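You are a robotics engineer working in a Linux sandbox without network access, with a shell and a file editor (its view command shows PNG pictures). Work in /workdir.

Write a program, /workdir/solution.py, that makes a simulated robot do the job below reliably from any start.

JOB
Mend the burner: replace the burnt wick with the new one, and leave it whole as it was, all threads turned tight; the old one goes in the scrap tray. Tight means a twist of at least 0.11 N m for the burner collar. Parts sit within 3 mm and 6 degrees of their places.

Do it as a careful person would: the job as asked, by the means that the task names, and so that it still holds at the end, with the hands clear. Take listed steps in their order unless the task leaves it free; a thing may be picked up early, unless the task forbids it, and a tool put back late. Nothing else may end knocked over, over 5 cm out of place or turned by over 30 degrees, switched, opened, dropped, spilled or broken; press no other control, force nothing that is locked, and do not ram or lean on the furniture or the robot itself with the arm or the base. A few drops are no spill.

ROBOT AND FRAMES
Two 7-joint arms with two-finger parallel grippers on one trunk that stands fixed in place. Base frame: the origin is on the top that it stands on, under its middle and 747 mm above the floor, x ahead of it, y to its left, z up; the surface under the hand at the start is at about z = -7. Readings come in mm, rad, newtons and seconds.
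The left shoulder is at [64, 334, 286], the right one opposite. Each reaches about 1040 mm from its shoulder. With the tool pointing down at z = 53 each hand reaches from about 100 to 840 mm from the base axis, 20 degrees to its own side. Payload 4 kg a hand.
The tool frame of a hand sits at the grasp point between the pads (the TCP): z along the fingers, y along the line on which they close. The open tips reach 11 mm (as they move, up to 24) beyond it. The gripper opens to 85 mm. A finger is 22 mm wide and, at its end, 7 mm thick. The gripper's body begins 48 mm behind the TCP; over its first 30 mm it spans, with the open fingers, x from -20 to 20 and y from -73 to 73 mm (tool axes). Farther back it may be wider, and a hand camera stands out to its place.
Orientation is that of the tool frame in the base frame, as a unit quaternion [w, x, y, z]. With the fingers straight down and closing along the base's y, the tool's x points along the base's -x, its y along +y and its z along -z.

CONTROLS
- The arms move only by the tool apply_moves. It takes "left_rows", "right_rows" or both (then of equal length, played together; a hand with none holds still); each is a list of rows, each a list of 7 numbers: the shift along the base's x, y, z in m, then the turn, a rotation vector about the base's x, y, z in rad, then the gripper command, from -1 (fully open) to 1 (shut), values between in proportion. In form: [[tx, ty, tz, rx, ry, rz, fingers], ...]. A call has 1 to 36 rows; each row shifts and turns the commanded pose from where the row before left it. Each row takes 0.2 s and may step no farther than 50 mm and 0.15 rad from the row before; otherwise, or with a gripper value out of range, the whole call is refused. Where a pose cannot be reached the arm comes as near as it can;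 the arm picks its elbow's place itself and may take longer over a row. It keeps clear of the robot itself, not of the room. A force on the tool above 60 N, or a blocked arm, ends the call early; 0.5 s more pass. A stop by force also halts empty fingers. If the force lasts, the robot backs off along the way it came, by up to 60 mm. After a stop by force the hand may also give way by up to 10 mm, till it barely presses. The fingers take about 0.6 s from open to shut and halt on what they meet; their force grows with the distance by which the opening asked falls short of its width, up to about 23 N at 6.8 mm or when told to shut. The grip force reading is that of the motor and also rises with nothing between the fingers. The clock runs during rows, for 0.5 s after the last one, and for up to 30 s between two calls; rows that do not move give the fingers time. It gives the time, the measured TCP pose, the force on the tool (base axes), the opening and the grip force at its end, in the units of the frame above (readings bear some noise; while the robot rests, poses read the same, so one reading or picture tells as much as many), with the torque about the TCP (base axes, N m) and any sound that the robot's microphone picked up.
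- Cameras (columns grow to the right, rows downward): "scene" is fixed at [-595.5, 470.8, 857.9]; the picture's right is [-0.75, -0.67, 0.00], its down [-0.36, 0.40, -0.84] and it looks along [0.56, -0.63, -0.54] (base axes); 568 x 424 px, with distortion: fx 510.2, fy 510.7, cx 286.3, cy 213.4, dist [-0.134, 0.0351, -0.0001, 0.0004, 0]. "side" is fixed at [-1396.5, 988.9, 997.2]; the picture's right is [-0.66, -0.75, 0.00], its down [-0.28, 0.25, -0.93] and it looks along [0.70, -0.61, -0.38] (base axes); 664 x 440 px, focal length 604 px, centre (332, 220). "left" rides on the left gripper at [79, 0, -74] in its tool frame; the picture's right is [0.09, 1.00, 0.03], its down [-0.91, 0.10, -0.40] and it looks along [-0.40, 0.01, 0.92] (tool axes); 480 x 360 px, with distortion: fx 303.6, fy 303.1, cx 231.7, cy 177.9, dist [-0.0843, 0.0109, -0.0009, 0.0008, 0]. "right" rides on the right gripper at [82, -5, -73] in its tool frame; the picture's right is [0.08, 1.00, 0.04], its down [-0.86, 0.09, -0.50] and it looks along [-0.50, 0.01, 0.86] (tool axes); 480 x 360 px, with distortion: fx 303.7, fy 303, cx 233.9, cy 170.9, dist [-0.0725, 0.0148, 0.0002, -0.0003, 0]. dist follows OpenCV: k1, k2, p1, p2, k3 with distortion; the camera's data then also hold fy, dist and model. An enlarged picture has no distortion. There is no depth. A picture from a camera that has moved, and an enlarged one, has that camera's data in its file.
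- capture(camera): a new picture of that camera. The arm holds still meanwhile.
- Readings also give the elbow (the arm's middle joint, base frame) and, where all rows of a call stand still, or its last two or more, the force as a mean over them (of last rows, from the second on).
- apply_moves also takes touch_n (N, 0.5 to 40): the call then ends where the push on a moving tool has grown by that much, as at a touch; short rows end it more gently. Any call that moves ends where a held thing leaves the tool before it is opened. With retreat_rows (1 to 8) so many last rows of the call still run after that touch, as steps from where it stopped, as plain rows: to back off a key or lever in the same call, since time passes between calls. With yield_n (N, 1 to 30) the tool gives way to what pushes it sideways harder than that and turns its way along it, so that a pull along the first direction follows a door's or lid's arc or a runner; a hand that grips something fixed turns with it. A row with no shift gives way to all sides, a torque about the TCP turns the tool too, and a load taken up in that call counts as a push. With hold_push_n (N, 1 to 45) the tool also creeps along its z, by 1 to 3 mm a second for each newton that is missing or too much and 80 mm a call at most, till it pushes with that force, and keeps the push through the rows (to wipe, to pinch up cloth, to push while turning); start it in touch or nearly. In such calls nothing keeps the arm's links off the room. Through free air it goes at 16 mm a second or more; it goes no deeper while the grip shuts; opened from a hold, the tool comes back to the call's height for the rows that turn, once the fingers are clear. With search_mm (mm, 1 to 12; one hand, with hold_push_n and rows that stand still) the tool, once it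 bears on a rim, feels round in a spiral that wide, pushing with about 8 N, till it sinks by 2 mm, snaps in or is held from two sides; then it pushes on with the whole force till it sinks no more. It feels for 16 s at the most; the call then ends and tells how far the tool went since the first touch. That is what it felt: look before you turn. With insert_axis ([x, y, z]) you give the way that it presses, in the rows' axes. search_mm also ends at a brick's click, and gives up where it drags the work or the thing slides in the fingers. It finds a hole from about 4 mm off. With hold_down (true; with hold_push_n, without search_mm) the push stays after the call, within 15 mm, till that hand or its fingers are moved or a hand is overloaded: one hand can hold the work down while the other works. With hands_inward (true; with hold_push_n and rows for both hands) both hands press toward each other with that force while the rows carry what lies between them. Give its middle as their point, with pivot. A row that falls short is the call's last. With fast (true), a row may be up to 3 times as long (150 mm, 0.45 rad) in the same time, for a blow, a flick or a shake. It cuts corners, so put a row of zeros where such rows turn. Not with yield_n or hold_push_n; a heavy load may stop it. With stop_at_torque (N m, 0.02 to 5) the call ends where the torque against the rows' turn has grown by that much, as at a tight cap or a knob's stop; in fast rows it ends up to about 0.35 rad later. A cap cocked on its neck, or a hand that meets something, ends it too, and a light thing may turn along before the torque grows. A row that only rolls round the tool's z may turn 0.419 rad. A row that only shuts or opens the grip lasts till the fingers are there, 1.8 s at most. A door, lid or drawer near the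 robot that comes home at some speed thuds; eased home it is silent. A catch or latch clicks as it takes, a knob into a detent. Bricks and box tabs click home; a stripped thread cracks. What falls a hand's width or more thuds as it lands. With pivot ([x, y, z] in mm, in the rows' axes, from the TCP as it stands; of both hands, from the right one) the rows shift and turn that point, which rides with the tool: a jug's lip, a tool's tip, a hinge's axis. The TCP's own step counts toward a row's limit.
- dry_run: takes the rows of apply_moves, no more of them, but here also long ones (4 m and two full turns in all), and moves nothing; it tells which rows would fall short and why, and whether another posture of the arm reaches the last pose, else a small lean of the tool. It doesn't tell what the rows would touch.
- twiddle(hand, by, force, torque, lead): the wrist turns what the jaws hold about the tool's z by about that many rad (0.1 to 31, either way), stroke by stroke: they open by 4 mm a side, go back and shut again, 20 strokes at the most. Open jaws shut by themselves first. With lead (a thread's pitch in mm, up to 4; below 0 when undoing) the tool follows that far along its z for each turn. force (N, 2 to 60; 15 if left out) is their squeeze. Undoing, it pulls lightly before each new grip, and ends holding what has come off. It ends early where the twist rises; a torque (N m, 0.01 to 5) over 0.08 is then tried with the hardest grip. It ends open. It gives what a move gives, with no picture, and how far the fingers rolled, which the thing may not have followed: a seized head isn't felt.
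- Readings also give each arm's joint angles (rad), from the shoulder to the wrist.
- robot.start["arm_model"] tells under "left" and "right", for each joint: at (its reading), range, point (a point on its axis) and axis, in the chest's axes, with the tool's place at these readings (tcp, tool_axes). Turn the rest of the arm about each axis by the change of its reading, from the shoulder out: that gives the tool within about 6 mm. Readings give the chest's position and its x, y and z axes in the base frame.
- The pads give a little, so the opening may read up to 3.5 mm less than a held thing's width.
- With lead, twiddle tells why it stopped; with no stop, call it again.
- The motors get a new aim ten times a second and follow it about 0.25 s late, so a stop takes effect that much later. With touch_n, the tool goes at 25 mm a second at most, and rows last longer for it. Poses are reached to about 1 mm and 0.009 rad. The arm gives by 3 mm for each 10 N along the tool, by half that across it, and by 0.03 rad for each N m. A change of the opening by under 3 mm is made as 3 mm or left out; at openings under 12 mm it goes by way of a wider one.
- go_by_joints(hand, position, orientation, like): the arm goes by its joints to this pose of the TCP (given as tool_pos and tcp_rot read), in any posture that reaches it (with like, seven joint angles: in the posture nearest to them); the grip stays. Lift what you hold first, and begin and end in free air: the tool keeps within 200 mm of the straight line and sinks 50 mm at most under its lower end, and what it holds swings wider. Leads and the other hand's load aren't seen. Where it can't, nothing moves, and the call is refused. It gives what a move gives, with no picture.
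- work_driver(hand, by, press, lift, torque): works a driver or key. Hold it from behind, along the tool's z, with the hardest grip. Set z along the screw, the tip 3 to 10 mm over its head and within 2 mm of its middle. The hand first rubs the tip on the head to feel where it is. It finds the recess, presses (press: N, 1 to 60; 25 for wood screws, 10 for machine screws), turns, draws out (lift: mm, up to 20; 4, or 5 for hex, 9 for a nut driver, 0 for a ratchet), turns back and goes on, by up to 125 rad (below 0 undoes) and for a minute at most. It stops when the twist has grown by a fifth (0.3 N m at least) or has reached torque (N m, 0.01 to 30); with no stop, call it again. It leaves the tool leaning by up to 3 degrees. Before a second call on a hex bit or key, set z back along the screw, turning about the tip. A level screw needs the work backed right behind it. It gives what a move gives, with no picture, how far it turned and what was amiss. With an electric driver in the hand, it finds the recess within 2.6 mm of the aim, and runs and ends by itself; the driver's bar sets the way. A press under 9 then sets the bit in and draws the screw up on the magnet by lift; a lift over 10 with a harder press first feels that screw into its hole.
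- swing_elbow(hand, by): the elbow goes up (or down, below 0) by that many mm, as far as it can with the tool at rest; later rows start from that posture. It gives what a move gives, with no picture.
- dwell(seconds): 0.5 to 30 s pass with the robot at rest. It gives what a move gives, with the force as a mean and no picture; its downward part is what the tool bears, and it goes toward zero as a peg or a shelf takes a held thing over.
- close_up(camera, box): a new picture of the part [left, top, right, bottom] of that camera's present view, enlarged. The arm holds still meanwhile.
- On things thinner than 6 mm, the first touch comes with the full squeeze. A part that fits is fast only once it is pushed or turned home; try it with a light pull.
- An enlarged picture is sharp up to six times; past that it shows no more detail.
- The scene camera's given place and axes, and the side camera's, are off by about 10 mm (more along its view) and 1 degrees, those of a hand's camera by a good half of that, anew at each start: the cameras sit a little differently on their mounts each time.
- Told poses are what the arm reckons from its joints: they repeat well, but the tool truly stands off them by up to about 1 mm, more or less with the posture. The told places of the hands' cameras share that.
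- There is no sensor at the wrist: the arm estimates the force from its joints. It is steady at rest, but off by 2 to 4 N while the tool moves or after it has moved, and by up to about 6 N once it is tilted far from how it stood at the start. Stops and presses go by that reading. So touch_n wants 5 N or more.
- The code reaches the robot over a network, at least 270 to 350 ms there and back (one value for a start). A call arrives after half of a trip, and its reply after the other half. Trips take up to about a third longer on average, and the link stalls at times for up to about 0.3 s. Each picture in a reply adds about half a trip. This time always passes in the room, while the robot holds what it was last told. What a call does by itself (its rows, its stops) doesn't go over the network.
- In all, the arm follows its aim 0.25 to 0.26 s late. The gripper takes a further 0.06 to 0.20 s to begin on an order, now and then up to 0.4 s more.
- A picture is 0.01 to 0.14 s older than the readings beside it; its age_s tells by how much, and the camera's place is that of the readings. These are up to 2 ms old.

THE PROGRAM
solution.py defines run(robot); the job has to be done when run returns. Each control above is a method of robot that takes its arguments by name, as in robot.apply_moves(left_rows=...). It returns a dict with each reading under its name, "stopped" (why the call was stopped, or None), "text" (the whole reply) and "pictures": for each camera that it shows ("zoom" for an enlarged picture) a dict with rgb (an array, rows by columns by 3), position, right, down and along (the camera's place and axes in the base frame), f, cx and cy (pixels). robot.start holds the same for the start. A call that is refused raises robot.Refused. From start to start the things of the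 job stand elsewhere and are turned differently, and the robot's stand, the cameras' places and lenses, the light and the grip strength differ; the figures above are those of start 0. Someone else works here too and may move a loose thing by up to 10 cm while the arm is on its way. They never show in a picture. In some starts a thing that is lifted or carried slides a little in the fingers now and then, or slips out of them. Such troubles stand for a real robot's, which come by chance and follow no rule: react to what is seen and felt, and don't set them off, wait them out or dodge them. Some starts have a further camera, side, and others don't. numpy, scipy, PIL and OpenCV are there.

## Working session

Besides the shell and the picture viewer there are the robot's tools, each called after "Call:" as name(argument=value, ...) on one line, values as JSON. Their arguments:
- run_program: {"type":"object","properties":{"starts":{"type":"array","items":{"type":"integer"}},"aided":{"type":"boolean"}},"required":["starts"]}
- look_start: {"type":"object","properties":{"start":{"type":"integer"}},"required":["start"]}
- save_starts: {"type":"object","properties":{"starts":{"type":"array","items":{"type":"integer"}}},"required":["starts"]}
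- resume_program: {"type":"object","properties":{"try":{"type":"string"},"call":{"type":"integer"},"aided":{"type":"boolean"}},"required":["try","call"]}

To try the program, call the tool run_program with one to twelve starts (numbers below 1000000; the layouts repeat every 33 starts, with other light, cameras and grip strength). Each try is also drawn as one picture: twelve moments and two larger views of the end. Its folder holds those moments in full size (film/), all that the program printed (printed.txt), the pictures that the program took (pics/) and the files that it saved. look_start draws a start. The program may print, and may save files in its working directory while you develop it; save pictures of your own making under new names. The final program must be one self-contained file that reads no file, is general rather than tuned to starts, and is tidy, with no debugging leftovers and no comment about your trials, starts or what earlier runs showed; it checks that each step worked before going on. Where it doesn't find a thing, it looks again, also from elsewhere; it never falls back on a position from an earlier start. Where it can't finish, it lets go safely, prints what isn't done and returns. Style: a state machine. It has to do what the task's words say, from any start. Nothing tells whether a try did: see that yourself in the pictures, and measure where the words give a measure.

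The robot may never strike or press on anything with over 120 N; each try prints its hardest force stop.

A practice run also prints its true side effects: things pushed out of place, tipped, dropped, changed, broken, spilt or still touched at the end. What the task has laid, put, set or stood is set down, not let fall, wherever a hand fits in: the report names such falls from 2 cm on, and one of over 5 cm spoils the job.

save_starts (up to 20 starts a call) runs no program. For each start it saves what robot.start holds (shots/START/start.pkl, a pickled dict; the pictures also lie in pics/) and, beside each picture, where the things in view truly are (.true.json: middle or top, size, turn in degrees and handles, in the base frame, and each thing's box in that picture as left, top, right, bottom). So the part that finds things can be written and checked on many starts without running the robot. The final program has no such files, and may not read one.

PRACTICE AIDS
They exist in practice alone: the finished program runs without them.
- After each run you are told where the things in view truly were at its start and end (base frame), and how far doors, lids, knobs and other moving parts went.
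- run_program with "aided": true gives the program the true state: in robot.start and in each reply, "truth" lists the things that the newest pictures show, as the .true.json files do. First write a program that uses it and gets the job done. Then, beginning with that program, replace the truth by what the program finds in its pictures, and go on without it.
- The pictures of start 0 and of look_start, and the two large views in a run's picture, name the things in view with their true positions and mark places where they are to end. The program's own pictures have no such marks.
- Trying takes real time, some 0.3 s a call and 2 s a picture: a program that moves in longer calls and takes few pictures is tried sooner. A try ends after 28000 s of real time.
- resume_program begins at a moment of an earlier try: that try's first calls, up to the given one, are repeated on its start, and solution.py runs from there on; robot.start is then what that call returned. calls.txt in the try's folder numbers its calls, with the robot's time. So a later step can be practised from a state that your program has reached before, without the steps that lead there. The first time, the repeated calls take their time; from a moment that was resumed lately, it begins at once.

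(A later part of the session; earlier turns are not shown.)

```bash
cd /workdir && cat dev/src/i_job*
```

```text
# ---------------------------------------------------------------- the job

class Job(Hands):
    """The state machine. Each state is a method that does its step, checks it and gives the next state."""

    TRIES = 7
    THREAD = 17.9

    def __init__(self, robot):
        super().__init__(robot)
        self.visits = collections.Counter()
        self.fitter = self.arm
        self.place, self.drawn = np.zeros(3), np.zeros(3)
        self.first_azimuth = None

    def run(self):
        state, visits, trouble = self.make_room, self.visits, None
        while state:
            if visits[state] == self.TRIES:
                self.give_up(state, trouble or "it had to be done over too often")
                return
            for arm in self.arms:
                arm.whim = np.clip(visits[state] - 1, 0, 3)
            visits[state] += 1
            try:
                if trouble:
                    self.recover(cramped=isinstance(trouble, OutOfReach) and visits[state] > 2)
                trace("state", self, state.__name__)
                state, trouble = state(), None
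            except (Setback, self.arm.robot.Refused) as setback:
                trace("SETBACK", state.__name__, str(setback)[:90])
                trouble = setback
        print("The burner is mended and the burnt wick lies in the scrap tray.")

    # ---- states

    def make_room(self):
        for arm in self.arms:
            arm.grip(85)
            with contextlib.suppress(OutOfReach):
                arm.move(np.r_[arm.aim[:2], max(arm.aim[2], 390)])
        self.arms[1].park()
        return self.look_round

    def look_round(self):
        self.survey()
        return self.measure

    def measure(self):
        self.work_with(min(self.arms, key=lambda arm: abs(apart(arm.chain.foot, self.burner.origin) - 470)))
        self.place = self.burner.origin
        self.locate_tray()
        self.locate("new wick")
        self.look_about()
        self.look_for_room()
        return self.choose_arm

    def choose_arm(self):
        self.get_at_burner(5.5)
        self.work_with(self.arm_for_tray())
        return self.lay_new_wick_ready

    def lay_new_wick_ready(self):
        self.work_with(self.fitter)
        if not self.plan_grasp(self.fitter, "new wick", SLEEVE):
            self.bring_within_reach("new wick", self.fitter, SLEEVE)
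        return self.take_cap_off

    def take_cap_off(self):
        self.remove("cap")
        return self.take_guard_off

    def take_guard_off(self):
        self.remove("guard")
        return self.see_how_jar_stands

    def see_how_jar_stands(self):
        self.work_with(self.fitter)
        self.first_azimuth = self.jar_azimuth()
        return self.unscrew_collar

    def unscrew_collar(self):
        self.work_with(self.fitter)
        self.spin_collar(self.THREAD)
        return self.take_collar_off

    def take_collar_off(self):
        """A collar that is still tight needs more twist. One that has caught higher up is turned in, then out again."""
        try:
            self.remove("collar")
        except Stuck:
            if self.collar_is_down():
                self.press_collar(28, 1.5)
            else:
                self.spin_collar(-2.3)
            self.spin_collar(9.3)
            raise
        return self.scrap_old_wick

    def scrap_old_wick(self):
        """A wick that has fallen into the tray is laid down anew, if the hand can get at it."""
        if self.visits[self.scrap_old_wick] < 4 or not self.is_scrapped():
            self.scrap()
        return self.put_new_wick_in

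    def put_new_wick_in(self):
        self.install("new wick")
        return self.put_collar_on

    def put_collar_on(self):
        self.install("collar")
        return self.run_collar_down

    def run_collar_down(self):
        if "collar" not in self.burner.parts:
            return self.put_collar_on
        self.work_with(self.fitter)
        for angle in (-self.THREAD, -4.5, -7):
            self.spin_collar(angle)
            if self.collar_is_down():
                return self.tighten_collar
        self.spin_collar(self.THREAD)
        self.remove("collar")
        return self.put_collar_on

    def tighten_collar(self):
        """Under this push the table holds the jar against twice the twist asked, so the collar is tight once the jar
        turns along."""
        self.work_with(self.fitter)
        azimuths = [self.jar_azimuth()]
        for force in (23, 23, 23, 23, 26, 29, 29):
            if apart(self.burner.origin, self.place) > 15:
                self.turn_burner(0, self.place)
            self.press_collar(force, -1.5)
            azimuths = [azimuth for azimuth in (*azimuths, self.jar_azimuth()) if azimuth is not None]
            if azimuths and wrap(azimuths[0] - azimuths[-1]) > 0.3:
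                break
        else:
            print("The collar is turned down hard, but the jar was not seen to turn with it.")
        return self.turn_burner_back

    def turn_burner_back(self):
        self.work_with(self.fitter)
        self.turn_burner(0 if self.first_azimuth is None else wrap(self.first_azimuth - self.label), self.place)
        return self.put_guard_on

    def put_guard_on(self):
        self.install("guard")
        return self.put_cap_on

    def put_cap_on(self):
        if "guard" not in self.burner.parts:
            return self.put_guard_on
        self.install("cap")
        return self.put_burner_back

    def put_burner_back(self):
        if norm(self.drawn) > 5:
            self.slide_burner(-self.drawn)
        return self.check_work

    def check_work(self):
        self.locate_tray()
        self.locate("old wick")
        if not self.is_scrapped():
            self.scrap()
        self.locate("jar")
        self.find_again("guard")
        self.find_again("cap")
        return self.clear_hands if self.is_mended() and norm(self.drawn) <= 5 else self.put_guard_on

    def clear_hands(self):
        self.arm.park()

    # ---- steps that states share

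    def work_with(self, arm):
        self.use(arm)
        if not arm.calibrated:
            arm.grip(85)
            self.calibrate()

    def is_mended(self):
        return {"new wick", "collar", "guard", "cap"} <= set(self.burner.parts)

    def jar_azimuth(self):
        """How the jar is turned, not counting the turns given to the whole burner to bring its label into view."""
        if not self.find_label(0.75):
            self.turn_burner(-2.3, self.place)
            if not self.find_label(0.75) and not self.find_label(0.4):
                return None
        return self.label - self.turned

    def get_at_burner(self, limit):
        """Settle which arm works on the burner. If it costs both more than the limit, slide it to a roomier place."""
        plans = [(plan[0], arm) for arm in self.arms if (plan := self.plan_strokes(arm, self.burner, 1))]
        trace("arms", [(round(cost, 1), arm.name) for cost, arm in plans])
        cost, self.fitter = min(plans + [(np.inf, self.fitter)], key=lambda plan: plan[0] - 1.5 * plan[1].calibrated)
        if cost > limit and (places := list(self.roomier_places(cost - 1))):
            _, self.fitter, shift = min(places, key=lambda place: place[0])
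            self.slide_burner(shift)
        elif not plans:
            raise OutOfReach("neither arm can get at the burner")

    def roomier_places(self, limit):
        """Costs, arms and shifts of the burner, the shorter shifts first, till one gives ample room."""
        for distance, azimuth, arm in itertools.product((25, 40, 60, 85, 115), AZIMUTHS, self.arms):
            shift, beyond = distance * heading(azimuth), self.burner.origin + max(distance, 85) * heading(azimuth)
            if 280 < apart(self.burner.origin + shift, arm.chain.foot) < 690 and (apart(self.bare, beyond) < 6).any():
                plan = self.plan_strokes(arm, self.burner.moved(shift), 1)
                if plan and plan[0] < limit and self.plan_grasp(arm, "jar", GRIPS["jar"], [4 * UP, shift + 4 * UP]):
                    yield plan[0] + distance / 40, arm, shift
                    if plan[0] < 1.7 + distance / 40:
                        return

    def slide_burner(self, shift):
        self.work_with(self.fitter)
        self.seize("jar", GRIPS["jar"], [4 * UP, shift + 4 * UP])
        goal = self.in_hand().moved(shift)
        self.arm.shift(4 * UP, step=2)
        start = self.arm.aim
        try:
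            if self.arm.shift(shift, step=3, touch_n=8):
                raise Setback("the burner met something")
        finally:
            moved = (self.arm.aim - start) * [1, 1, 0]
            self.place, self.drawn = self.place + moved, self.drawn + moved
        self.set_down(goal)

    def collar_is_down(self):
        self.follow("jar")
        collar = self.look_for_on_burner("collar")
        if "collar" not in self.burner.parts:
            raise Setback("the collar does not sit on the jar's neck")
        return collar.origin[2] < self.room.table + 1

    def remove(self, name):
        if self.part(name).lowest > self.room.table + 20:
            self.work_with(self.fitter)
            self.take(name, GRIPS[name])
            self.set_aside()

    def fetch(self, name, arm=None):
        """Pick a part up so that it can be stood and laid. If it lies badly for that, move it first."""
        arm, grip = arm or self.fitter, self.grip_for(name)
        self.work_with(arm)
        try:
            self.take(name, grip)
        except OutOfReach:
            if name not in self.things:
                raise
            self.come_clear()
            self.bring_within_reach(name, arm, grip)
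            self.work_with(arm)
            self.take(name, grip)

    def plan_grasp(self, arm, name, grip, onward=(80 * UP,)):
        return arm.choose(*self.grasps(self.things[name], grip, onward)[1:], self.open_shape(grip), [name])

    def any_grip(self, name):
        """Put an arm to work that can at least move the part, and give the grip for it."""
        solid = self.things[name]
        pitches = (0, 0.35, -0.35, 0.7, -0.7) if solid.upright else ACROSS + SLEEVE.pitches
        grips = [self.grip_for(name)._replace(pitches=pitches)]
        if solid.is_wick:
            grips += [Grip(32.0, 7.0, ACROSS), Grip(12.0, 7.0, ACROSS)]
        elif not solid.upright:
            grips.append(Grip(None, solid.top - solid.foot, (0, 0.3, -0.3)))
        grips += [grip._replace(play=7.0) for grip in grips]
        if solid.is_wick:
            grips.insert(1, Grip(79.0, 12.5, (*ACROSS[:2], *ACROSS[8:12], -0.85, -0.6), 20.0, SLANTS))
        for arm in sorted(self.arms, key=lambda arm: max(abs(apart(arm.chain.foot, solid.middle) - 470), 230)):
            self.work_with(arm)
            self.locate(name)
            self.use(arm)
            plans = [(plan[2] + k, grip) for k, grip in enumerate(grips) if (plan := self.plan_grasp(arm, name, grip))]
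            if plans:
                return min(plans)[1]
        raise OutOfReach("neither arm can get at the %s" % name)

    def bring_within_reach(self, name, arm, grip):
        first_grip = self.any_grip(name)
        lying, shape = not self.things[name].upright, self.open_shape(grip)
        goals, routes, costs = [], [], []
        for (place, cost), azimuth in itertools.product(self.free_spots({arm, self.arm}, 40), AZIMUTHS[::2]):
            goals.append(self.resting([name], place, azimuth, lying))
            routes.append(self.grasps(goals[-1], grip, [80 * UP])[1][0])
            costs.append(cost)
        good = []
        while len(good) < 8 and (choice := arm.choose(routes, costs, shape, [name])):
            good.append((goals.pop(choice[0]), choice[2]))
            del routes[choice[0]], costs[choice[0]]
        if not good:
            raise OutOfReach("there is no better place for the %s" % name)
        self.take(name, first_grip)
        good = [(goal.moved(0, rot_z(turn)), cost) for goal, cost in good for turn in ([0] if lying else AZIMUTHS[::2])]
        self.set_down(self.carry(*zip(*good), 80))

    def ways_to_lie_in_tray(self):
        """Goals for the old wick, with costs. Its foot lies near the rim, which leaves room for the hand."""
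        goals, tray = [], self.tray
        for azimuth in AZIMUTHS:
            places = tray.middle + np.arange(16)[:, None] * heading(azimuth)
            inside = tray.depth(places + 43 * self.scale * heading(azimuth)) > 12
            goals.append(self.resting(["old wick"], places[max(inside.sum() - 1, 0)], azimuth, lying=True))
        return goals, 1.5 * np.abs(np.sin(AZIMUTHS - tray.azimuth))

    def arm_for_tray(self):
        goals, costs = self.ways_to_lie_in_tray()
        routes = [self.grasps(goal, SLEEVE, [60 * UP])[1][0] for goal in goals]
        for arm in sorted(self.arms, key=lambda arm: arm is not self.fitter):
            if arm.choose(routes, costs, self.open_shape(SLEEVE), ["old wick"]):
                return arm
        return self.fitter

    def is_scrapped(self):
        wick = self.part("old wick")
        return not wick.upright and self.tray.depth(np.array([wick.at(wick.foot), wick.at(wick.top)])).min() > 0

    def scrap(self):
        arm = self.arm_for_tray()
        if self.part("old wick").upright and arm is not self.fitter:
            self.fetch("old wick")
            self.set_aside(self.arms)
        self.fetch("old wick", arm)
        self.lay_in_tray()

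    def lay_in_tray(self):
        goal = self.carry(*self.ways_to_lie_in_tray(), 45)
        self.check_tray_under(goal)
        self.set_down(goal)
        self.locate_tray()
        if not self.is_scrapped():
            raise Setback("the old wick does not lie in the tray")

    def check_tray_under(self, wick):
        view = self.arm.look()
        points = wick.place(np.array([[0, side, z] for side in (-22, -14, 14, 22) for z in range(12, 99, 5)]))
        points = points[view.sees(points, [self.in_hand()])]
        red = view.sample(view.tint("red", 1), points) > self.tray.table_red + 0.11
        trace("red", red.sum(), len(points))
        if red.sum() < 0.85 * max(len(points), 20):
            raise Setback("the tray is not under the old wick")

    def stand_up(self, name):
        """Right a part that has toppled, by a quarter turn at a time."""
        for _ in range(3):
            if not self.is_toppled(name):
                return
            self.fetch(name)
            self.set_aside()
            self.tell_ends(name)
        raise Setback("the %s could not be stood up" % name)

    def install(self, name):
        if name not in self.burner.parts:
            self.stand_up(name)
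            self.fetch(name)
            self.fit_on()
            self.follow("jar")
            self.look_for_on_burner(name)
            if name not in self.burner.parts:
                raise Setback("the %s does not sit in its place" % name)

    # ---- setbacks

    def come_clear(self):
        """Lift the hand off the work, with the part if it still has one."""
        arm = self.arm
        if self.held and (self.handled == "jar" or abs(arm.gap - self.width) > 4):
            if self.handled == "jar":
                arm.shift(-6 * UP, step=1, touch_n=5)
            self.lose_hold()
        if self.held:
            arm.shift(self.rise_for(self.in_hand()) * UP, step=5)
        elif self.handled and arm.aim[2] < self.room.table + 150:
            self.draw_back()
        if not self.held:
            arm.grip(85)

    def recover(self, cramped):
        """Get the hand free, and find the things again that the failed step had to do with."""
        self.come_clear()
        if not self.tray or "jar" not in self.things:
            return
        name = self.handled if self.handled != "jar" else None
        rest, before = self.burner.without(name).parts, self.burner.origin
        self.locate("jar", *({rest, (*rest, name)} - {self.burner.parts} if name and not self.held else ()))
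        if apart(self.burner.origin, before) > 15:
            self.place = self.burner.origin
        if not any(arm.calibrated for arm in self.arms):
            return
        if name and not self.held:
            self.find_again(name)
        if name == "old wick":
            self.locate_tray()
        self.look_about()
        self.look_for_room()
        if self.held:
            self.set_aside()
            self.tell_ends(name)
        if not self.is_mended():
            self.get_at_burner(2.8 if cramped else 5.5)

    def find_again(self, name):
        if apart(self.part(name).middle, self.burner.origin) < 45:
            first_side = self.go_over_burner(AZIMUTHS)
            view = self.look_at_seat(name)
            self.go_over_burner(first_side + AZIMUTHS[4:-3])
            if self.look_for_on_burner(name, view):
                return
            if name == "cap" and "guard" in self.burner.parts:
                with contextlib.suppress(Setback):
                    return self.locate(name, looks=6)
                self.empty_guard()
        self.locate(name)

    def empty_guard(self):
        """A cap that is neither on its seat nor on the table lies in the guard, and comes free when that is lifted."""
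        self.room.solids.pop("cap", None)
        self.remove("guard")

    def go_over_burner(self, azimuths):
        self.work_with(self.fitter)
        options = list(itertools.product(azimuths, (-0.3, 0, -0.6, 0.3, 0.6)))
        routes = [[(self.burner.at(90) - 90 * tool_down(*option)[:, 2], tool_down(*option))] for option in options]
        return options[self.arm.begin(routes, [5 * abs(pitch + 0.2) for _, pitch in options])][0]

    def free_hand(self):
        if self.held:
            self.set_aside()

    def let_go(self):
        """Lower what the hand still holds, right where it is."""
        if self.held:
            self.arm.touch_down(self.arm.aim + (self.room.table - self.in_hand().lowest) * UP, 5)
            self.lose_hold()
            self.draw_back()

    def give_up(self, state, why):
        for step in (self.come_clear, self.free_hand, self.let_go, self.clear_hands):
            with contextlib.suppress(Setback, self.arm.robot.Refused):
                step()
        print("Not done: %s, and all that follows (%s)." % (state.__name__.replace("_", " "), why))


def run(robot):
    Job(robot).run()
```

```bash
cd /workdir && cat dev/src/g_bench*
```

```text
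# ---------------------------------------------------------------- finding things on the bench

WHOLE = ("jar", "old wick", "collar", "guard", "cap")
LEAST_RATING = {"jar": 0.27, "collar": 0.48, "guard": 0.41, "cap": 0.5}
STATIONS = [(290, y) for y in (100, -130, -360, -590)]
MORE_STATIONS = [(250, 330), (0, 150), (0, -150), (20, -560), (200, -800), (500, -750), (520, -450), (500, -150),
                 (500, 200), (150, -200), (250, -450), (150, 560), (-220, -200), (-220, 200)]
# The TCP's distance from the burner and its shift to the side, the tool's pitch and its azimuth.
VIEWS_ALL_ROUND = [(190, 0, 0, -2.1), (190, 0, 0, 0), (190, 0, 0, 2.1),
                   (95, 0, 0, 2.1), (95, 0, 0, 0), (95, 0, 0, -2.1),
                   (140, 70, 0, -1), (140, -70, 0, -1), (140, 0, 0.4, 1), (140, 0, -0.4, 1.8)]


class Tray(collections.namedtuple("Tray", "middle azimuth length width table_red")):
    """The red scrap tray, and how red the table round it is."""

    def depth(self, points):
        """How far inside the rim the points lie."""
        local = np.abs((points - self.middle) @ rot_z(self.azimuth))
        return np.minimum(self.length / 2 - local[..., 0], self.width / 2 - local[..., 1])

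    def spheres(self):
        corners = np.array([[1, 1, -1], [1, -1, -1], [-1, -1, -1], [-1, 1, -1]]) * [self.length / 2, self.width / 2, 4]
        corners = self.middle + corners @ rot_z(self.azimuth).T
        return np.vstack([beads(corners[k - 1], corners[k], 5, 16) for k in range(4)])


def trays_in(view, height, guard=None):
    """The red rectangles of a tray's size in the view, with their rim at this height. The guard is reddish too."""
    red = view.tint("red", 1)
    for level in (0.55, 0.45, 0.65):
        mask = cv2.morphologyEx(np.uint8(red > level), cv2.MORPH_OPEN, np.ones((2, 2)))
        for contour in cv2.findContours(mask, cv2.RETR_EXTERNAL, cv2.CHAIN_APPROX_NONE)[0]:
            rim = view.at_height(contour[:, 0], height)
            rim = rim[apart(rim, guard.middle) > 40] if guard else rim
            if len(rim) < 50:
                continue
            middle, sides, angle = cv2.minAreaRect(np.float32(rim[:, :2]))
            (short, long), middle = sorted(sides), np.r_[middle, height]
            area = cv2.contourArea(cv2.convexHull(np.float32(rim[:, :2])))
            if 85 < short < 145 and 110 < long < 200 and area > 0.85 * short * long:
                table_red = np.median(view.sample(red, rim + 15 * unit(rim - middle)))
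                yield Tray(middle, np.radians(angle + 90 * (sides[0] < sides[1])), long, short, table_red)


def bare_places(view, grid, known):
    """The places of a 4 mm grid where the view shows bare table. Those that are known do lie on the table."""
    seen = view.sees(grid)
    known = known & seen
    if known.sum() < 200:
        return np.zeros((0, 3))
    colour = np.log(cv2.GaussianBlur(view.rgb + np.float32(5), (0, 0), 1.5))
    edges = view.sample(norm(np.hypot(*np.gradient(colour, axis=(0, 1)))), grid)
    odd = view.sample(colour, grid) - np.median(view.sample(colour, grid[known]), axis=0)
    bare = seen & (edges < 0.022 + np.median(edges[known])) & (norm(odd - 0.85 * odd.mean(2, keepdims=True)) < 0.16)
    patches, _ = ndimage.label(ndimage.distance_transform_edt(np.pad(bare, 1))[1:-1, 1:-1] > 9)
    return grid[(patches > 0) & np.isin(patches, patches[known])]


def lettering(view, jar):
    """For each degree round the jar, how much of the two lines of its label the view shows centred there."""
    ring = np.array([heading(angle) for angle in np.radians(np.arange(360))])
    wall = jar.origin + jar.scale * (29.7 * ring + np.arange(12, 41)[:, None, None] * UP)
    grey = cv2.remap(np.log(view.rgb[..., 1] + np.float32(5)), np.float32(view.project(wall)), None, cv2.INTER_LINEAR)
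    strokes = np.abs(ndimage.gaussian_filter(grey, (1, 1.2), (0, 2), mode=("nearest", "wrap")))
    strokes = ndimage.uniform_filter1d(strokes, 9, mode="wrap")
    text = np.minimum(strokes[6:12].mean(0), strokes[17:23].mean(0)) - 1.5 * strokes[[0, 1, -2, -1]].mean(0)
    seen = ramp((unit((view.pos - wall[0]) * [1, 1, 0]) * ring).sum(1), 0.25, 0.55) * view.sees(wall[[6, 22]]).all(0)
    return ndimage.uniform_filter1d(seen * (2 * ramp(text, 0, 0.008) - 1), 70, mode="wrap")


def looks_burnt(view, wick):
    """A burnt wick is brown with a black tip; a new one is white all over."""
    rod, tip = (np.log(np.median(view.sample(view.rgb, wick.place(heights[:, None] * UP)), axis=0) + 5.0)
                for heights in (np.arange(20, 55), np.arange(94, 98)))
    return rod[0] - rod[2] + 0.3 * (rod[0] - tip[0]) > 0.58


def looks_reversed(view, solid):
    """Whether the guard or the collar is the other way round: its air holes, or its wide bore, are at its foot."""
    def colours(radius, angles, height):
        ring = np.array([heading(azimuth_of(eye) + angle) for angle in angles])
        return np.log(view.sample(view.rgb, solid.place(radius * ring + height * UP)) + 5.0)

    eye = solid.local(view.pos)
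    if "guard" in solid.parts:
        wall = colours(24.45, np.linspace(-0.9, 0.9, 50), np.arange(59.5, 92)[:, None, None])
        holes = norm(wall - np.median(wall, axis=0)).mean(1)
        return holes[-12:-5].sum() > holes[5:12].sum()
    from_top = eye[2] > solid.top
    face = colours(np.arange(5.5, 14.6, 0.5)[:, None, None], AZIMUTHS, solid.top if from_top else solid.foot)
    edges = np.median(norm(face[2:] - face[:-2]), axis=1)
    return (edges[10:].max() > edges[:4].max()) == from_top


class Bench:
    """What is known of the things on the table, and the ways to find them.

    The burner, with whatever parts are on it, is the thing named "jar". A part off it goes by its own name.
    """

    def __init__(self, robot):
        self.room = Room()
        self.arms = [Arm(robot, name, self.room) for name in ("left", "right")]
        self.feet = [np.zeros(3)] + [arm.chain.foot for arm in self.arms]
        self.top = Area(np.array([[*foot, 55] for foot in self.feet]))
        self.scale = 0.96
        self.things = {}
        self.upside_down = set()
        self.tray = None
        self.label = 0.0
        self.bare = np.zeros((0, 3))

    @property
    def arm(self):
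        """The arm at work; the other one stands parked."""
        return self.arms[0]

    @property
    def burner(self):
        return self.things["jar"]

    def use(self, arm):
        if arm is not self.arm:
            self.arm.park()
            self.arms.reverse()

    def note(self, solid):
        name, points = solid.parts[0], self.room.points
        self.things[name], self.room.solids[name] = solid, solid.spheres()
        self.room.set_points(points[room_between(dots(points), solid.spheres()) > (16 if self.arm.calibrated else 40)])

    def note_tray(self, tray):
        self.tray, self.room.solids["tray"], points = tray, tray.spheres(), self.room.points
        self.room.set_points(points[(tray.depth(points) < -15) | (points[:, 2] > tray.middle[2] + 45)])

    def forget(self, name):
        self.things.pop(name, None)
        self.room.solids.pop(name, None)

    def floor(self, point):
        return self.room.table + (3.5 if self.tray and self.tray.depth(point) > 0 else 0)

    def resting(self, parts, point, azimuth=0.0, lying=False, lean=0.0):
        """The parts as they stand, lie or lean on the table or in the tray, with their middle over the point."""
        tilt = lying * (np.pi / 2 - 0.134 * (TUBES[parts[0]] is WICK) + lean)
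        solid = Solid(parts, point, self.scale, rot_z(azimuth) @ rot_y(-tilt))
        solid = solid.moved(point - solid.middle)
        return solid.moved((self.floor(solid.at(solid.foot if lean < 0 else 75)) - solid.lowest) * UP)

    def settled(self, solid):
        """The solid as it would come to rest about there. A wick that lies across the tray's rim leans on it."""
        if solid.upright:
            return self.resting(solid.parts, solid.middle)
        heights, lean = np.arange(16, 95), 0.0
        while True:
            rest = self.resting(solid.parts, solid.middle, azimuth_of(-solid.axis), True, lean)
            axis = rest.place(heights[:, None] * UP)
            over = np.flatnonzero(np.diff(self.tray.depth(axis) > 2)) if self.tray and rest.is_wick else []
            if not len(over) or axis[over[0], 2] > self.tray.middle[2] + 3 or abs(lean) > 0.7:
                return rest
            lean += 0.02 if heights[over[0]] < 70 else -0.02

    def ways_to_rest(self, parts, point):
        count = {"jar": 0, "cap": 24, "guard": 15, "collar": 15}.get(parts[0], 45)
        lying = [self.resting(parts, point, 2 * np.pi * k / count, lying=True) for k in range(count)]
        return lying + [self.resting(parts, point)] * (TUBES[parts[0]] is not WICK)

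    # ---- looking from above

    def scan(self, point, distances, azimuths=AZIMUTHS[::2]):
        """Take three pictures side by side from above the point, and learn from them what stands there."""
        options = list(itertools.product(distances, azimuths, (0, 0.2, -0.2, 0.45, -0.45)))
        costs = [abs(distance - distances[0]) / 60 + 6 * abs(lean) for distance, _, lean in options]
        for arm in self.arms:
            poses = [(d / 15, *arm.viewing(point, d, azimuth, arm.plumb + lean)) for d, azimuth, lean in options]
            routes = [[(pos + step * way, tool) for way in (LEVEL[0], 0, LEVEL[1])] for step, pos, tool in poses]
            choice = arm.choose(routes, costs, arm.shape())
            if choice or len(arm.load):
                break
        if not choice:
            raise OutOfReach("there is no way to look at [%.0f, %.0f]" % tuple(point[:2]))
        route, distance, views = routes[choice[0]], options[choice[0]][0], []
        self.use(arm)
        arm.travel(choice[1], route[0])
        for pose in route:
            arm.move(*pose)
            views.append(arm.look())
        self.take_in(views[1], stereo_points(views[1], views[::2]), point, distance)
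        if arm.calibrated:
            self.note_tray(self.tray)
            self.note_bare_table(views[1], point)
        return views[1]

    def take_in(self, view, points, centre, distance):
        room, exact = self.room, self.arm.calibrated
        points = points[(points[:, 2] > -40) & (points[:, 2] < 340)]
        points = points[np.unique(np.round(points / 5), axis=0, return_index=True)[1]]
        room.indoors.widen(dots(points - 30 * unit(points - centre)))
        points = points[points[:, 2] > room.table + (8 + 0.02 * distance if exact else 40)]
        points = points[room_between(dots(points), np.vstack([MAST, *room.solids.values()])) > (16 if exact else 25)]
        outdated = (norm(room.points - centre) < 0.4 * distance) & view.sees(room.points) & exact
        room.set_points(np.vstack([room.points[~outdated], points]))
        seen = view.sees(room.cells + UP * np.minimum(room.unseen, distance / 3)[..., None])
        seen |= apart(room.cells, centre) < 0.25 * distance
        room.unseen[seen] = np.minimum(room.unseen[seen], 0 if exact else 45)

    def note_bare_table(self, view, centre):
        line = np.arange(-300, 301, 4.0)
        grid = np.r_[centre[:2] // 4 * 4, self.room.table] + np.stack(np.meshgrid(line, line, [0.0]), -1)[:, :, 0]
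        known = (self.top.depth(grid) > 0) | (cKDTree(self.bare).query(grid, distance_upper_bound=3)[0] < 3)
        for foot in self.feet:
            known &= apart(grid, foot) > 90
        found = bare_places(view, grid, known & (self.tray.depth(grid) < -10))
        self.bare = np.unique(np.vstack([self.bare, found]), axis=0)

    # ---- telling a thing in a picture

    def sight(self, view, shapes, radius):
        """The best placings of the shapes in the view, each with a rating from 0 to 1."""
        others = [thing for name, thing in self.things.items()
                  if name != shapes[0].parts[0] and apart(thing.middle, shapes[0].middle) < radius + 120]
        wide, points, found = radius > 50, self.room.points, []
        screen = points[wide & (points[:, 2] > max(shape.at(shape.top)[2] for shape in shapes) + 45)]
        for shape in search(view, shapes, radius, 8 if wide else 5, screen=screen):
            turns = [] if shape.upright else [0.2 * UP] + [0.1 * np.cross(shape.axis, UP)] * shape.leans
            free = freedom(10 * LEVEL, turns, 0 if self.arm.calibrated else 0.06)
            solid, support = fit(shape, [view], free, others=others, in_view=0.8)
            if all(apart(solid.middle, other.middle) > 15 or abs(solid.lowest - other.lowest) > 8 for other in others):
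                faults, weights = colour_faults(view, solid, others)
                colour = np.exp(-faults @ weights) if wide else 1 - (faults.mean() + faults.max()) / 8
                found.append((support * colour, solid))
        return sorted(found, key=lambda entry: -entry[0])

    def examine(self, guess, radius, other_guesses=(), ends=(0,)):
        """Look closely, from where the hand is, for a thing within the radius of a guess. Gives it and the view."""
        view, found = self.arm.look_closely(guess, 3 + radius / 2 + radius * bool(other_guesses)), [(0, None)]
        turns = [0] if guess.upright else [end + turn for end in ends for turn in np.linspace(-0.2, 0.2, 5)]
        sizes = [guess.scale] if self.arm.calibrated else np.arange(0.8, 1.2, 0.04)
        for one in (guess, *other_guesses):
            shapes = [one.moved(0, rot_z(turn), growth=size / one.scale) for size in sizes for turn in turns]
            found += self.sight(view, shapes, radius)
        rating, solid = max(found, key=lambda entry: entry[0])
        trace("examine", view, solid or guess, rating)
        least = LEAST_RATING.get(guess.parts[0], 0.31 if self.arm.calibrated else 0.37)
        return solid if rating > least else None, view

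    def gaps_in_red(self, view, name):
        """Guesses at a wick that lies in the tray or leans on its rim, from the gap that it leaves in the red."""
        line, tray = np.arange(-110, 111, 1.5), self.tray
        grid = tray.middle + np.stack(np.meshgrid(line, line, [-8.0]), -1).reshape(-1, 3)
        grid = grid[(tray.depth(grid) > 3) & (view.sample(view.tint("red", 1), grid) < tray.table_red + 0.22)]
        for other in self.things.values():
            if other.parts[0] != name:
                grid = grid[view.sees(grid, [other]) & (room_between(dots(grid), other.spheres()) > 10)]
        grid = grid[cKDTree(grid).query_ball_point(grid, 5, return_length=True) > 10]
        if len(grid) < 15:
            return []
        centre = np.median(grid, axis=0)
        way = np.linalg.svd(grid - centre, full_matrices=False)[2][0]
        return [self.resting([name], centre + shift * way, azimuth_of(end * way), lying=True)
                for shift in (0, -25, 25) for end in (-1, 1)]

    def guesses(self, view, parts, centre, radius):
        """For each thing in a wide view that might be these parts, a list of guesses at how they rest."""
        if TUBES[parts[0]] is WICK and self.arm.calibrated:
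            yield self.gaps_in_red(view, parts[0])
        for rating, guess in self.sight(view, self.ways_to_rest(parts, centre), radius)[:4]:
            yield [guess] * int(rating > 0.04)
        if parts[0] in self.things and apart(self.things[parts[0]].middle, centre) < 1:
            yield [self.things[parts[0]].made_of(*parts)]

    def spot(self, view, parts, centre, radius):
        """Search a wide view for a thing; what looks like it is then examined. Gives the thing or None."""
        has_twin = TUBES[parts[0]] is WICK and {"old wick", "new wick"} <= set(self.things)
        for guesses in filter(None, self.guesses(view, parts, centre, radius)):
            first, *rest = map(self.settled, guesses)
            solid, close_view = self.examine(first, 25, rest, AZIMUTHS[::6 if parts[0] == "guard" else 12])
            if solid and (not has_twin or looks_burnt(close_view, solid) == (parts[0] == "old wick")):
                return self.settled(solid)
        return None

    def follow(self, name, radius=10):
        """Make sure, from where the hand is, that a thing is still about where it was, and note just where."""
        solid, view = self.examine(self.things[name], radius)
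        if solid is None:
            raise Setback("the %s is not where it was" % name)
        self.note(solid)
        return view

    def tell_ends(self, name):
        """The guard's and the collar's outlines are alike at both ends. Look aslant to learn which is the foot."""
        if name not in ("guard", "collar"):
            return
        arm, solid = self.arm, self.things[name]
        options = list(itertools.product((180, 240, 310), AZIMUTHS, (0, 0.4, -0.3, -0.6)))
        poses = [arm.viewing(solid.middle, *option) for option in options]
        slants = [abs(abs(tool @ arm.gaze @ solid.axis) - 0.75) for _, tool in poses]
        arm.begin([[pose] for pose in poses], 15 * np.array(slants) + np.array(options)[:, 0] / 100)
        is_reversed = looks_reversed(self.follow(name), self.things[name])
        trace("ends", name, is_reversed)
        self.upside_down.discard(name)
        if is_reversed and solid.upright:
            self.upside_down.add(name)
        elif is_reversed:
            self.note(self.things[name].moved(0, rot_z(np.pi)))

    def on_burner(self, name, views):
        """The part as it sits or hangs on the burner in these views, or None if it is not there."""
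        rest, seated = [self.burner.without(name)], self.burner.made_of(name)
        leans = [np.eye(3)] + [rot(0.13 * k * heading(a))
                               for k in range(1, 3 * len(views)) for a in AZIMUTHS[::max(4 - k, 1)]]
        shapes = [seated.moved(height * UP, lean) for height in (0, 4, 9, 16, 24, 34) for lean in leans]
        free = freedom(2 * np.eye(3), 0.04 * LEVEL)
        solid, support = fit(seated, views, free, (1.2, 0.8, 0.6), rest)
        for shape in [seated.moved(3 * UP)] + [s for view in views for s in search(view, shapes, 18, 6, others=rest)]:
            rival = fit(shape, views, free, others=rest)
            if rival[1] > support + 0.08:
                solid, support = rival
        trace("on", views[-1], solid, support, solid.middle - seated.middle, angle_between(solid.axis, UP), seated)
        return solid if support > 0.5 else None

    def find_label(self, least):
        """Note the azimuth of the jar's label, which tells how the jar is turned. False if too little of it is seen."""
        arm, options = self.arm, list(itertools.product(AZIMUTHS, (230, 300, 370), (-0.2, -0.45)))
        routes = [[arm.viewing(self.burner.at(35) + 20 * heading(a), far, a, pitch)] for a, far, pitch in options]
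        for wish in self.label + np.array([0, -1, 1, -2, 2]) * 0.4 * np.pi:
            try:
                arm.begin(routes, [5 * abs(wrap(a - wish)) + far / 70 - pitch for a, far, pitch in options])
            except OutOfReach:
                continue
            score = lettering(self.follow("jar"), self.burner)
            trace("label", score)
            if score.max() > 0.3:
                self.label = np.radians(score.argmax())
            if score.max() > least:
                return True
        return False

    # ---- searching

    def views_round(self, centre):
        """Views from above, first of this place and then of ever farther ones."""
        stations = sorted((np.r_[station, 0] for station in STATIONS + MORE_STATIONS), key=lambda s: apart(s, centre))
        places = [(centre, 330), (centre, 480)] + [(centre + 130 * heading(a), 400) for a in AZIMUTHS[::6]]
        for place, distance in places + [(station, 500) for station in stations]:
            place = np.r_[place[:2], self.room.table]
            try:
                yield place, self.scan(place, (distance, distance + 70, distance + 140, distance - 50))
            except OutOfReach:
                continue

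    def locate(self, name, *other_makes, looks=None):
        """Find a thing again, wherever it has got to. It may by now be made of other parts."""
        old = self.things[name]
        for place, view in itertools.islice(self.views_round(old.middle), looks):
            for parts in (old.parts, *other_makes):
                solid = self.spot(view, parts, place, norm(view.pos - place))
                if solid and apart(solid.middle, place) > 60:
                    next(self.views_round(solid.middle), None)
                    solid = self.examine(solid, 25)[0]
                if solid:
                    self.note(solid)
                    self.tell_ends(name)
                    return
        raise Setback("the %s is nowhere to be seen" % name)

    def locate_tray(self):
        old = self.tray
        for _, view in self.views_round(old.middle):
            for tray in trays_in(view, self.room.table + 25, self.things.get("guard")):
                self.note_tray(tray)
                if apart(tray.middle, old.middle) > 45:
                    self.locate_tray()
                return
        raise Setback("the scrap tray is nowhere to be seen")

    def survey(self):
        """Look the bench over till the burner, the new wick and the tray are known."""
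        for station in STATIONS + MORE_STATIONS:
            missing = [parts for parts in (WHOLE, ("new wick",)) if parts[0] not in self.things]
            if station not in STATIONS and not missing and self.tray:
                break
            place = np.r_[station, self.room.table]
            try:
                view = self.scan(place, (600, 540, 480), AZIMUTHS[6::12] if station in STATIONS else AZIMUTHS[::2])
            except OutOfReach:
                continue
            for parts in missing:
                if solid := self.spot(view, parts, place, 650):
                    self.note(solid)
            self.tray = self.tray or next(trays_in(view, self.room.table + 25), None)
        else:
            raise Setback("the burner, the new wick and the tray were not all found")
        self.top.widen(np.array([[*self.burner.origin, 40], [*self.things["new wick"].middle, 20],
                                 [*self.tray.middle, 55]]))

    def calibrate(self):
        """Learn how this arm's camera sits, and the burner's true place and size, from views all round it."""
        arm, views, solids, pitches = self.arm, [], [], []
        first = not self.arms[1].calibrated
        towards = azimuth_of(self.burner.origin - arm.chain.foot)
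        for height, aside, tilt, wish in VIEWS_ALL_ROUND:
            usual = np.median(pitches) if tilt and pitches else 0
            leans = [pitch for pitch in (0, 0.4, -0.4, 0.8, -0.8) if abs(pitch - usual) >= 0.8 * abs(tilt)]
            options, routes, costs = list(itertools.product(AZIMUTHS, (0, 50, 110), leans)), [], []
            for azimuth, farther, pitch in options:
                tool = tool_down(azimuth, pitch)
                routes.append([(self.burner.at(55) + tool @ [0, aside, -height - farther], tool)])
                costs.append(3 * abs(wrap(azimuth - towards - wish)) + farther / 25 + 6 * abs(pitch - usual - tilt))
            try:
                _, _, pitch = options[arm.begin(routes, costs)]
            except OutOfReach:
                continue
            solid, view = self.examine(self.burner, 42)
            if solid:
                views.append(view)
                solids.append(solid)
                pitches.append(pitch)
                if first:
                    self.note(self.resting(self.burner.parts, np.mean([s.middle for s in solids], axis=0)))
            elif not views:
                break
        if len(views) < 7 or np.ptp(pitches) < 0.3:
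            raise Setback("the burner was not seen well enough to measure it")
        mount, burner, error = calibrate(views, solids, self.burner, 20 if first else 1.5)
        trace("calibrate", mount, burner, error)
        if error > 0.7:
            raise Setback("the views of the burner disagree")
        arm.mount, arm.calibrated = mount, True
        if first:
            self.room.table, self.scale = burner.origin[2], burner.scale
            self.note(burner)

    def look_about(self):
        """Look at what is still unseen near the things of the job, so that the hands may pass there."""
        room, places = self.room, [self.tray.middle] + [thing.middle for thing in self.things.values()]
        distance = np.min([apart(room.cells, place) for place in places], axis=0)
        wanted = distance < 290
        while (wanted := wanted & (room.unseen > 100)).sum() > 3:
            nearest = room.cells[wanted][distance[wanted].argmin()]
            patch = wanted & (apart(room.cells, nearest) < 160)
            wanted &= ~patch
            try:
                self.scan(room.cells[patch].mean(0), (560, 500, 620))
            except OutOfReach:
                continue

    def look_for_room(self):
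        self.scan(self.burner.origin, (480, 420, 540))

    def free_spots(self, arms, radius):
        """Bare places near the burner that these arms reach, with room for a part. The best come first, with costs."""
        places = self.bare[(self.tray.depth(self.bare) < 0) & (self.room.unseen_height(self.bare) == 0)]
        taken = [MAST, *(solid for name, solid in self.room.solids.items() if name != self.arm.name)]
        taken += [beads(thing.at(0), thing.at(170), 15, 8) for name, thing in self.things.items()
                  if not thing.upright and name != "old wick"]
        taken = np.vstack(taken)
        room = room_between(dots(places) * [1, 1, 0, 1], taken[taken[:, 2] < 330] * [1, 1, 0, 1])
        for lowest, more in ((0, 15), (80, -30)):
            points = self.room.points[self.room.points[:, 2] > lowest]
            room = np.minimum(room, cKDTree(points[:, :2]).query(places[:, :2])[0] + more)
        costs = np.abs(apart(places, self.burner.origin) - 100) / 60 + 6 * ramp(room - radius, 40, 5)
        costs += 1.5 * ramp(self.top.depth(places), 20, -130)
        for arm in arms:
            costs += 6 * ramp(np.abs(apart(places, arm.chain.foot) - 470), 170, 240)
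        spots = []
        for k in np.argsort(costs):
            if len(spots) == 14 or costs[k] > 6:
                break
            if all(apart(places[k], place) > 25 for place, _ in spots):
                spots.append((places[k], costs[k]))
        return spots
```

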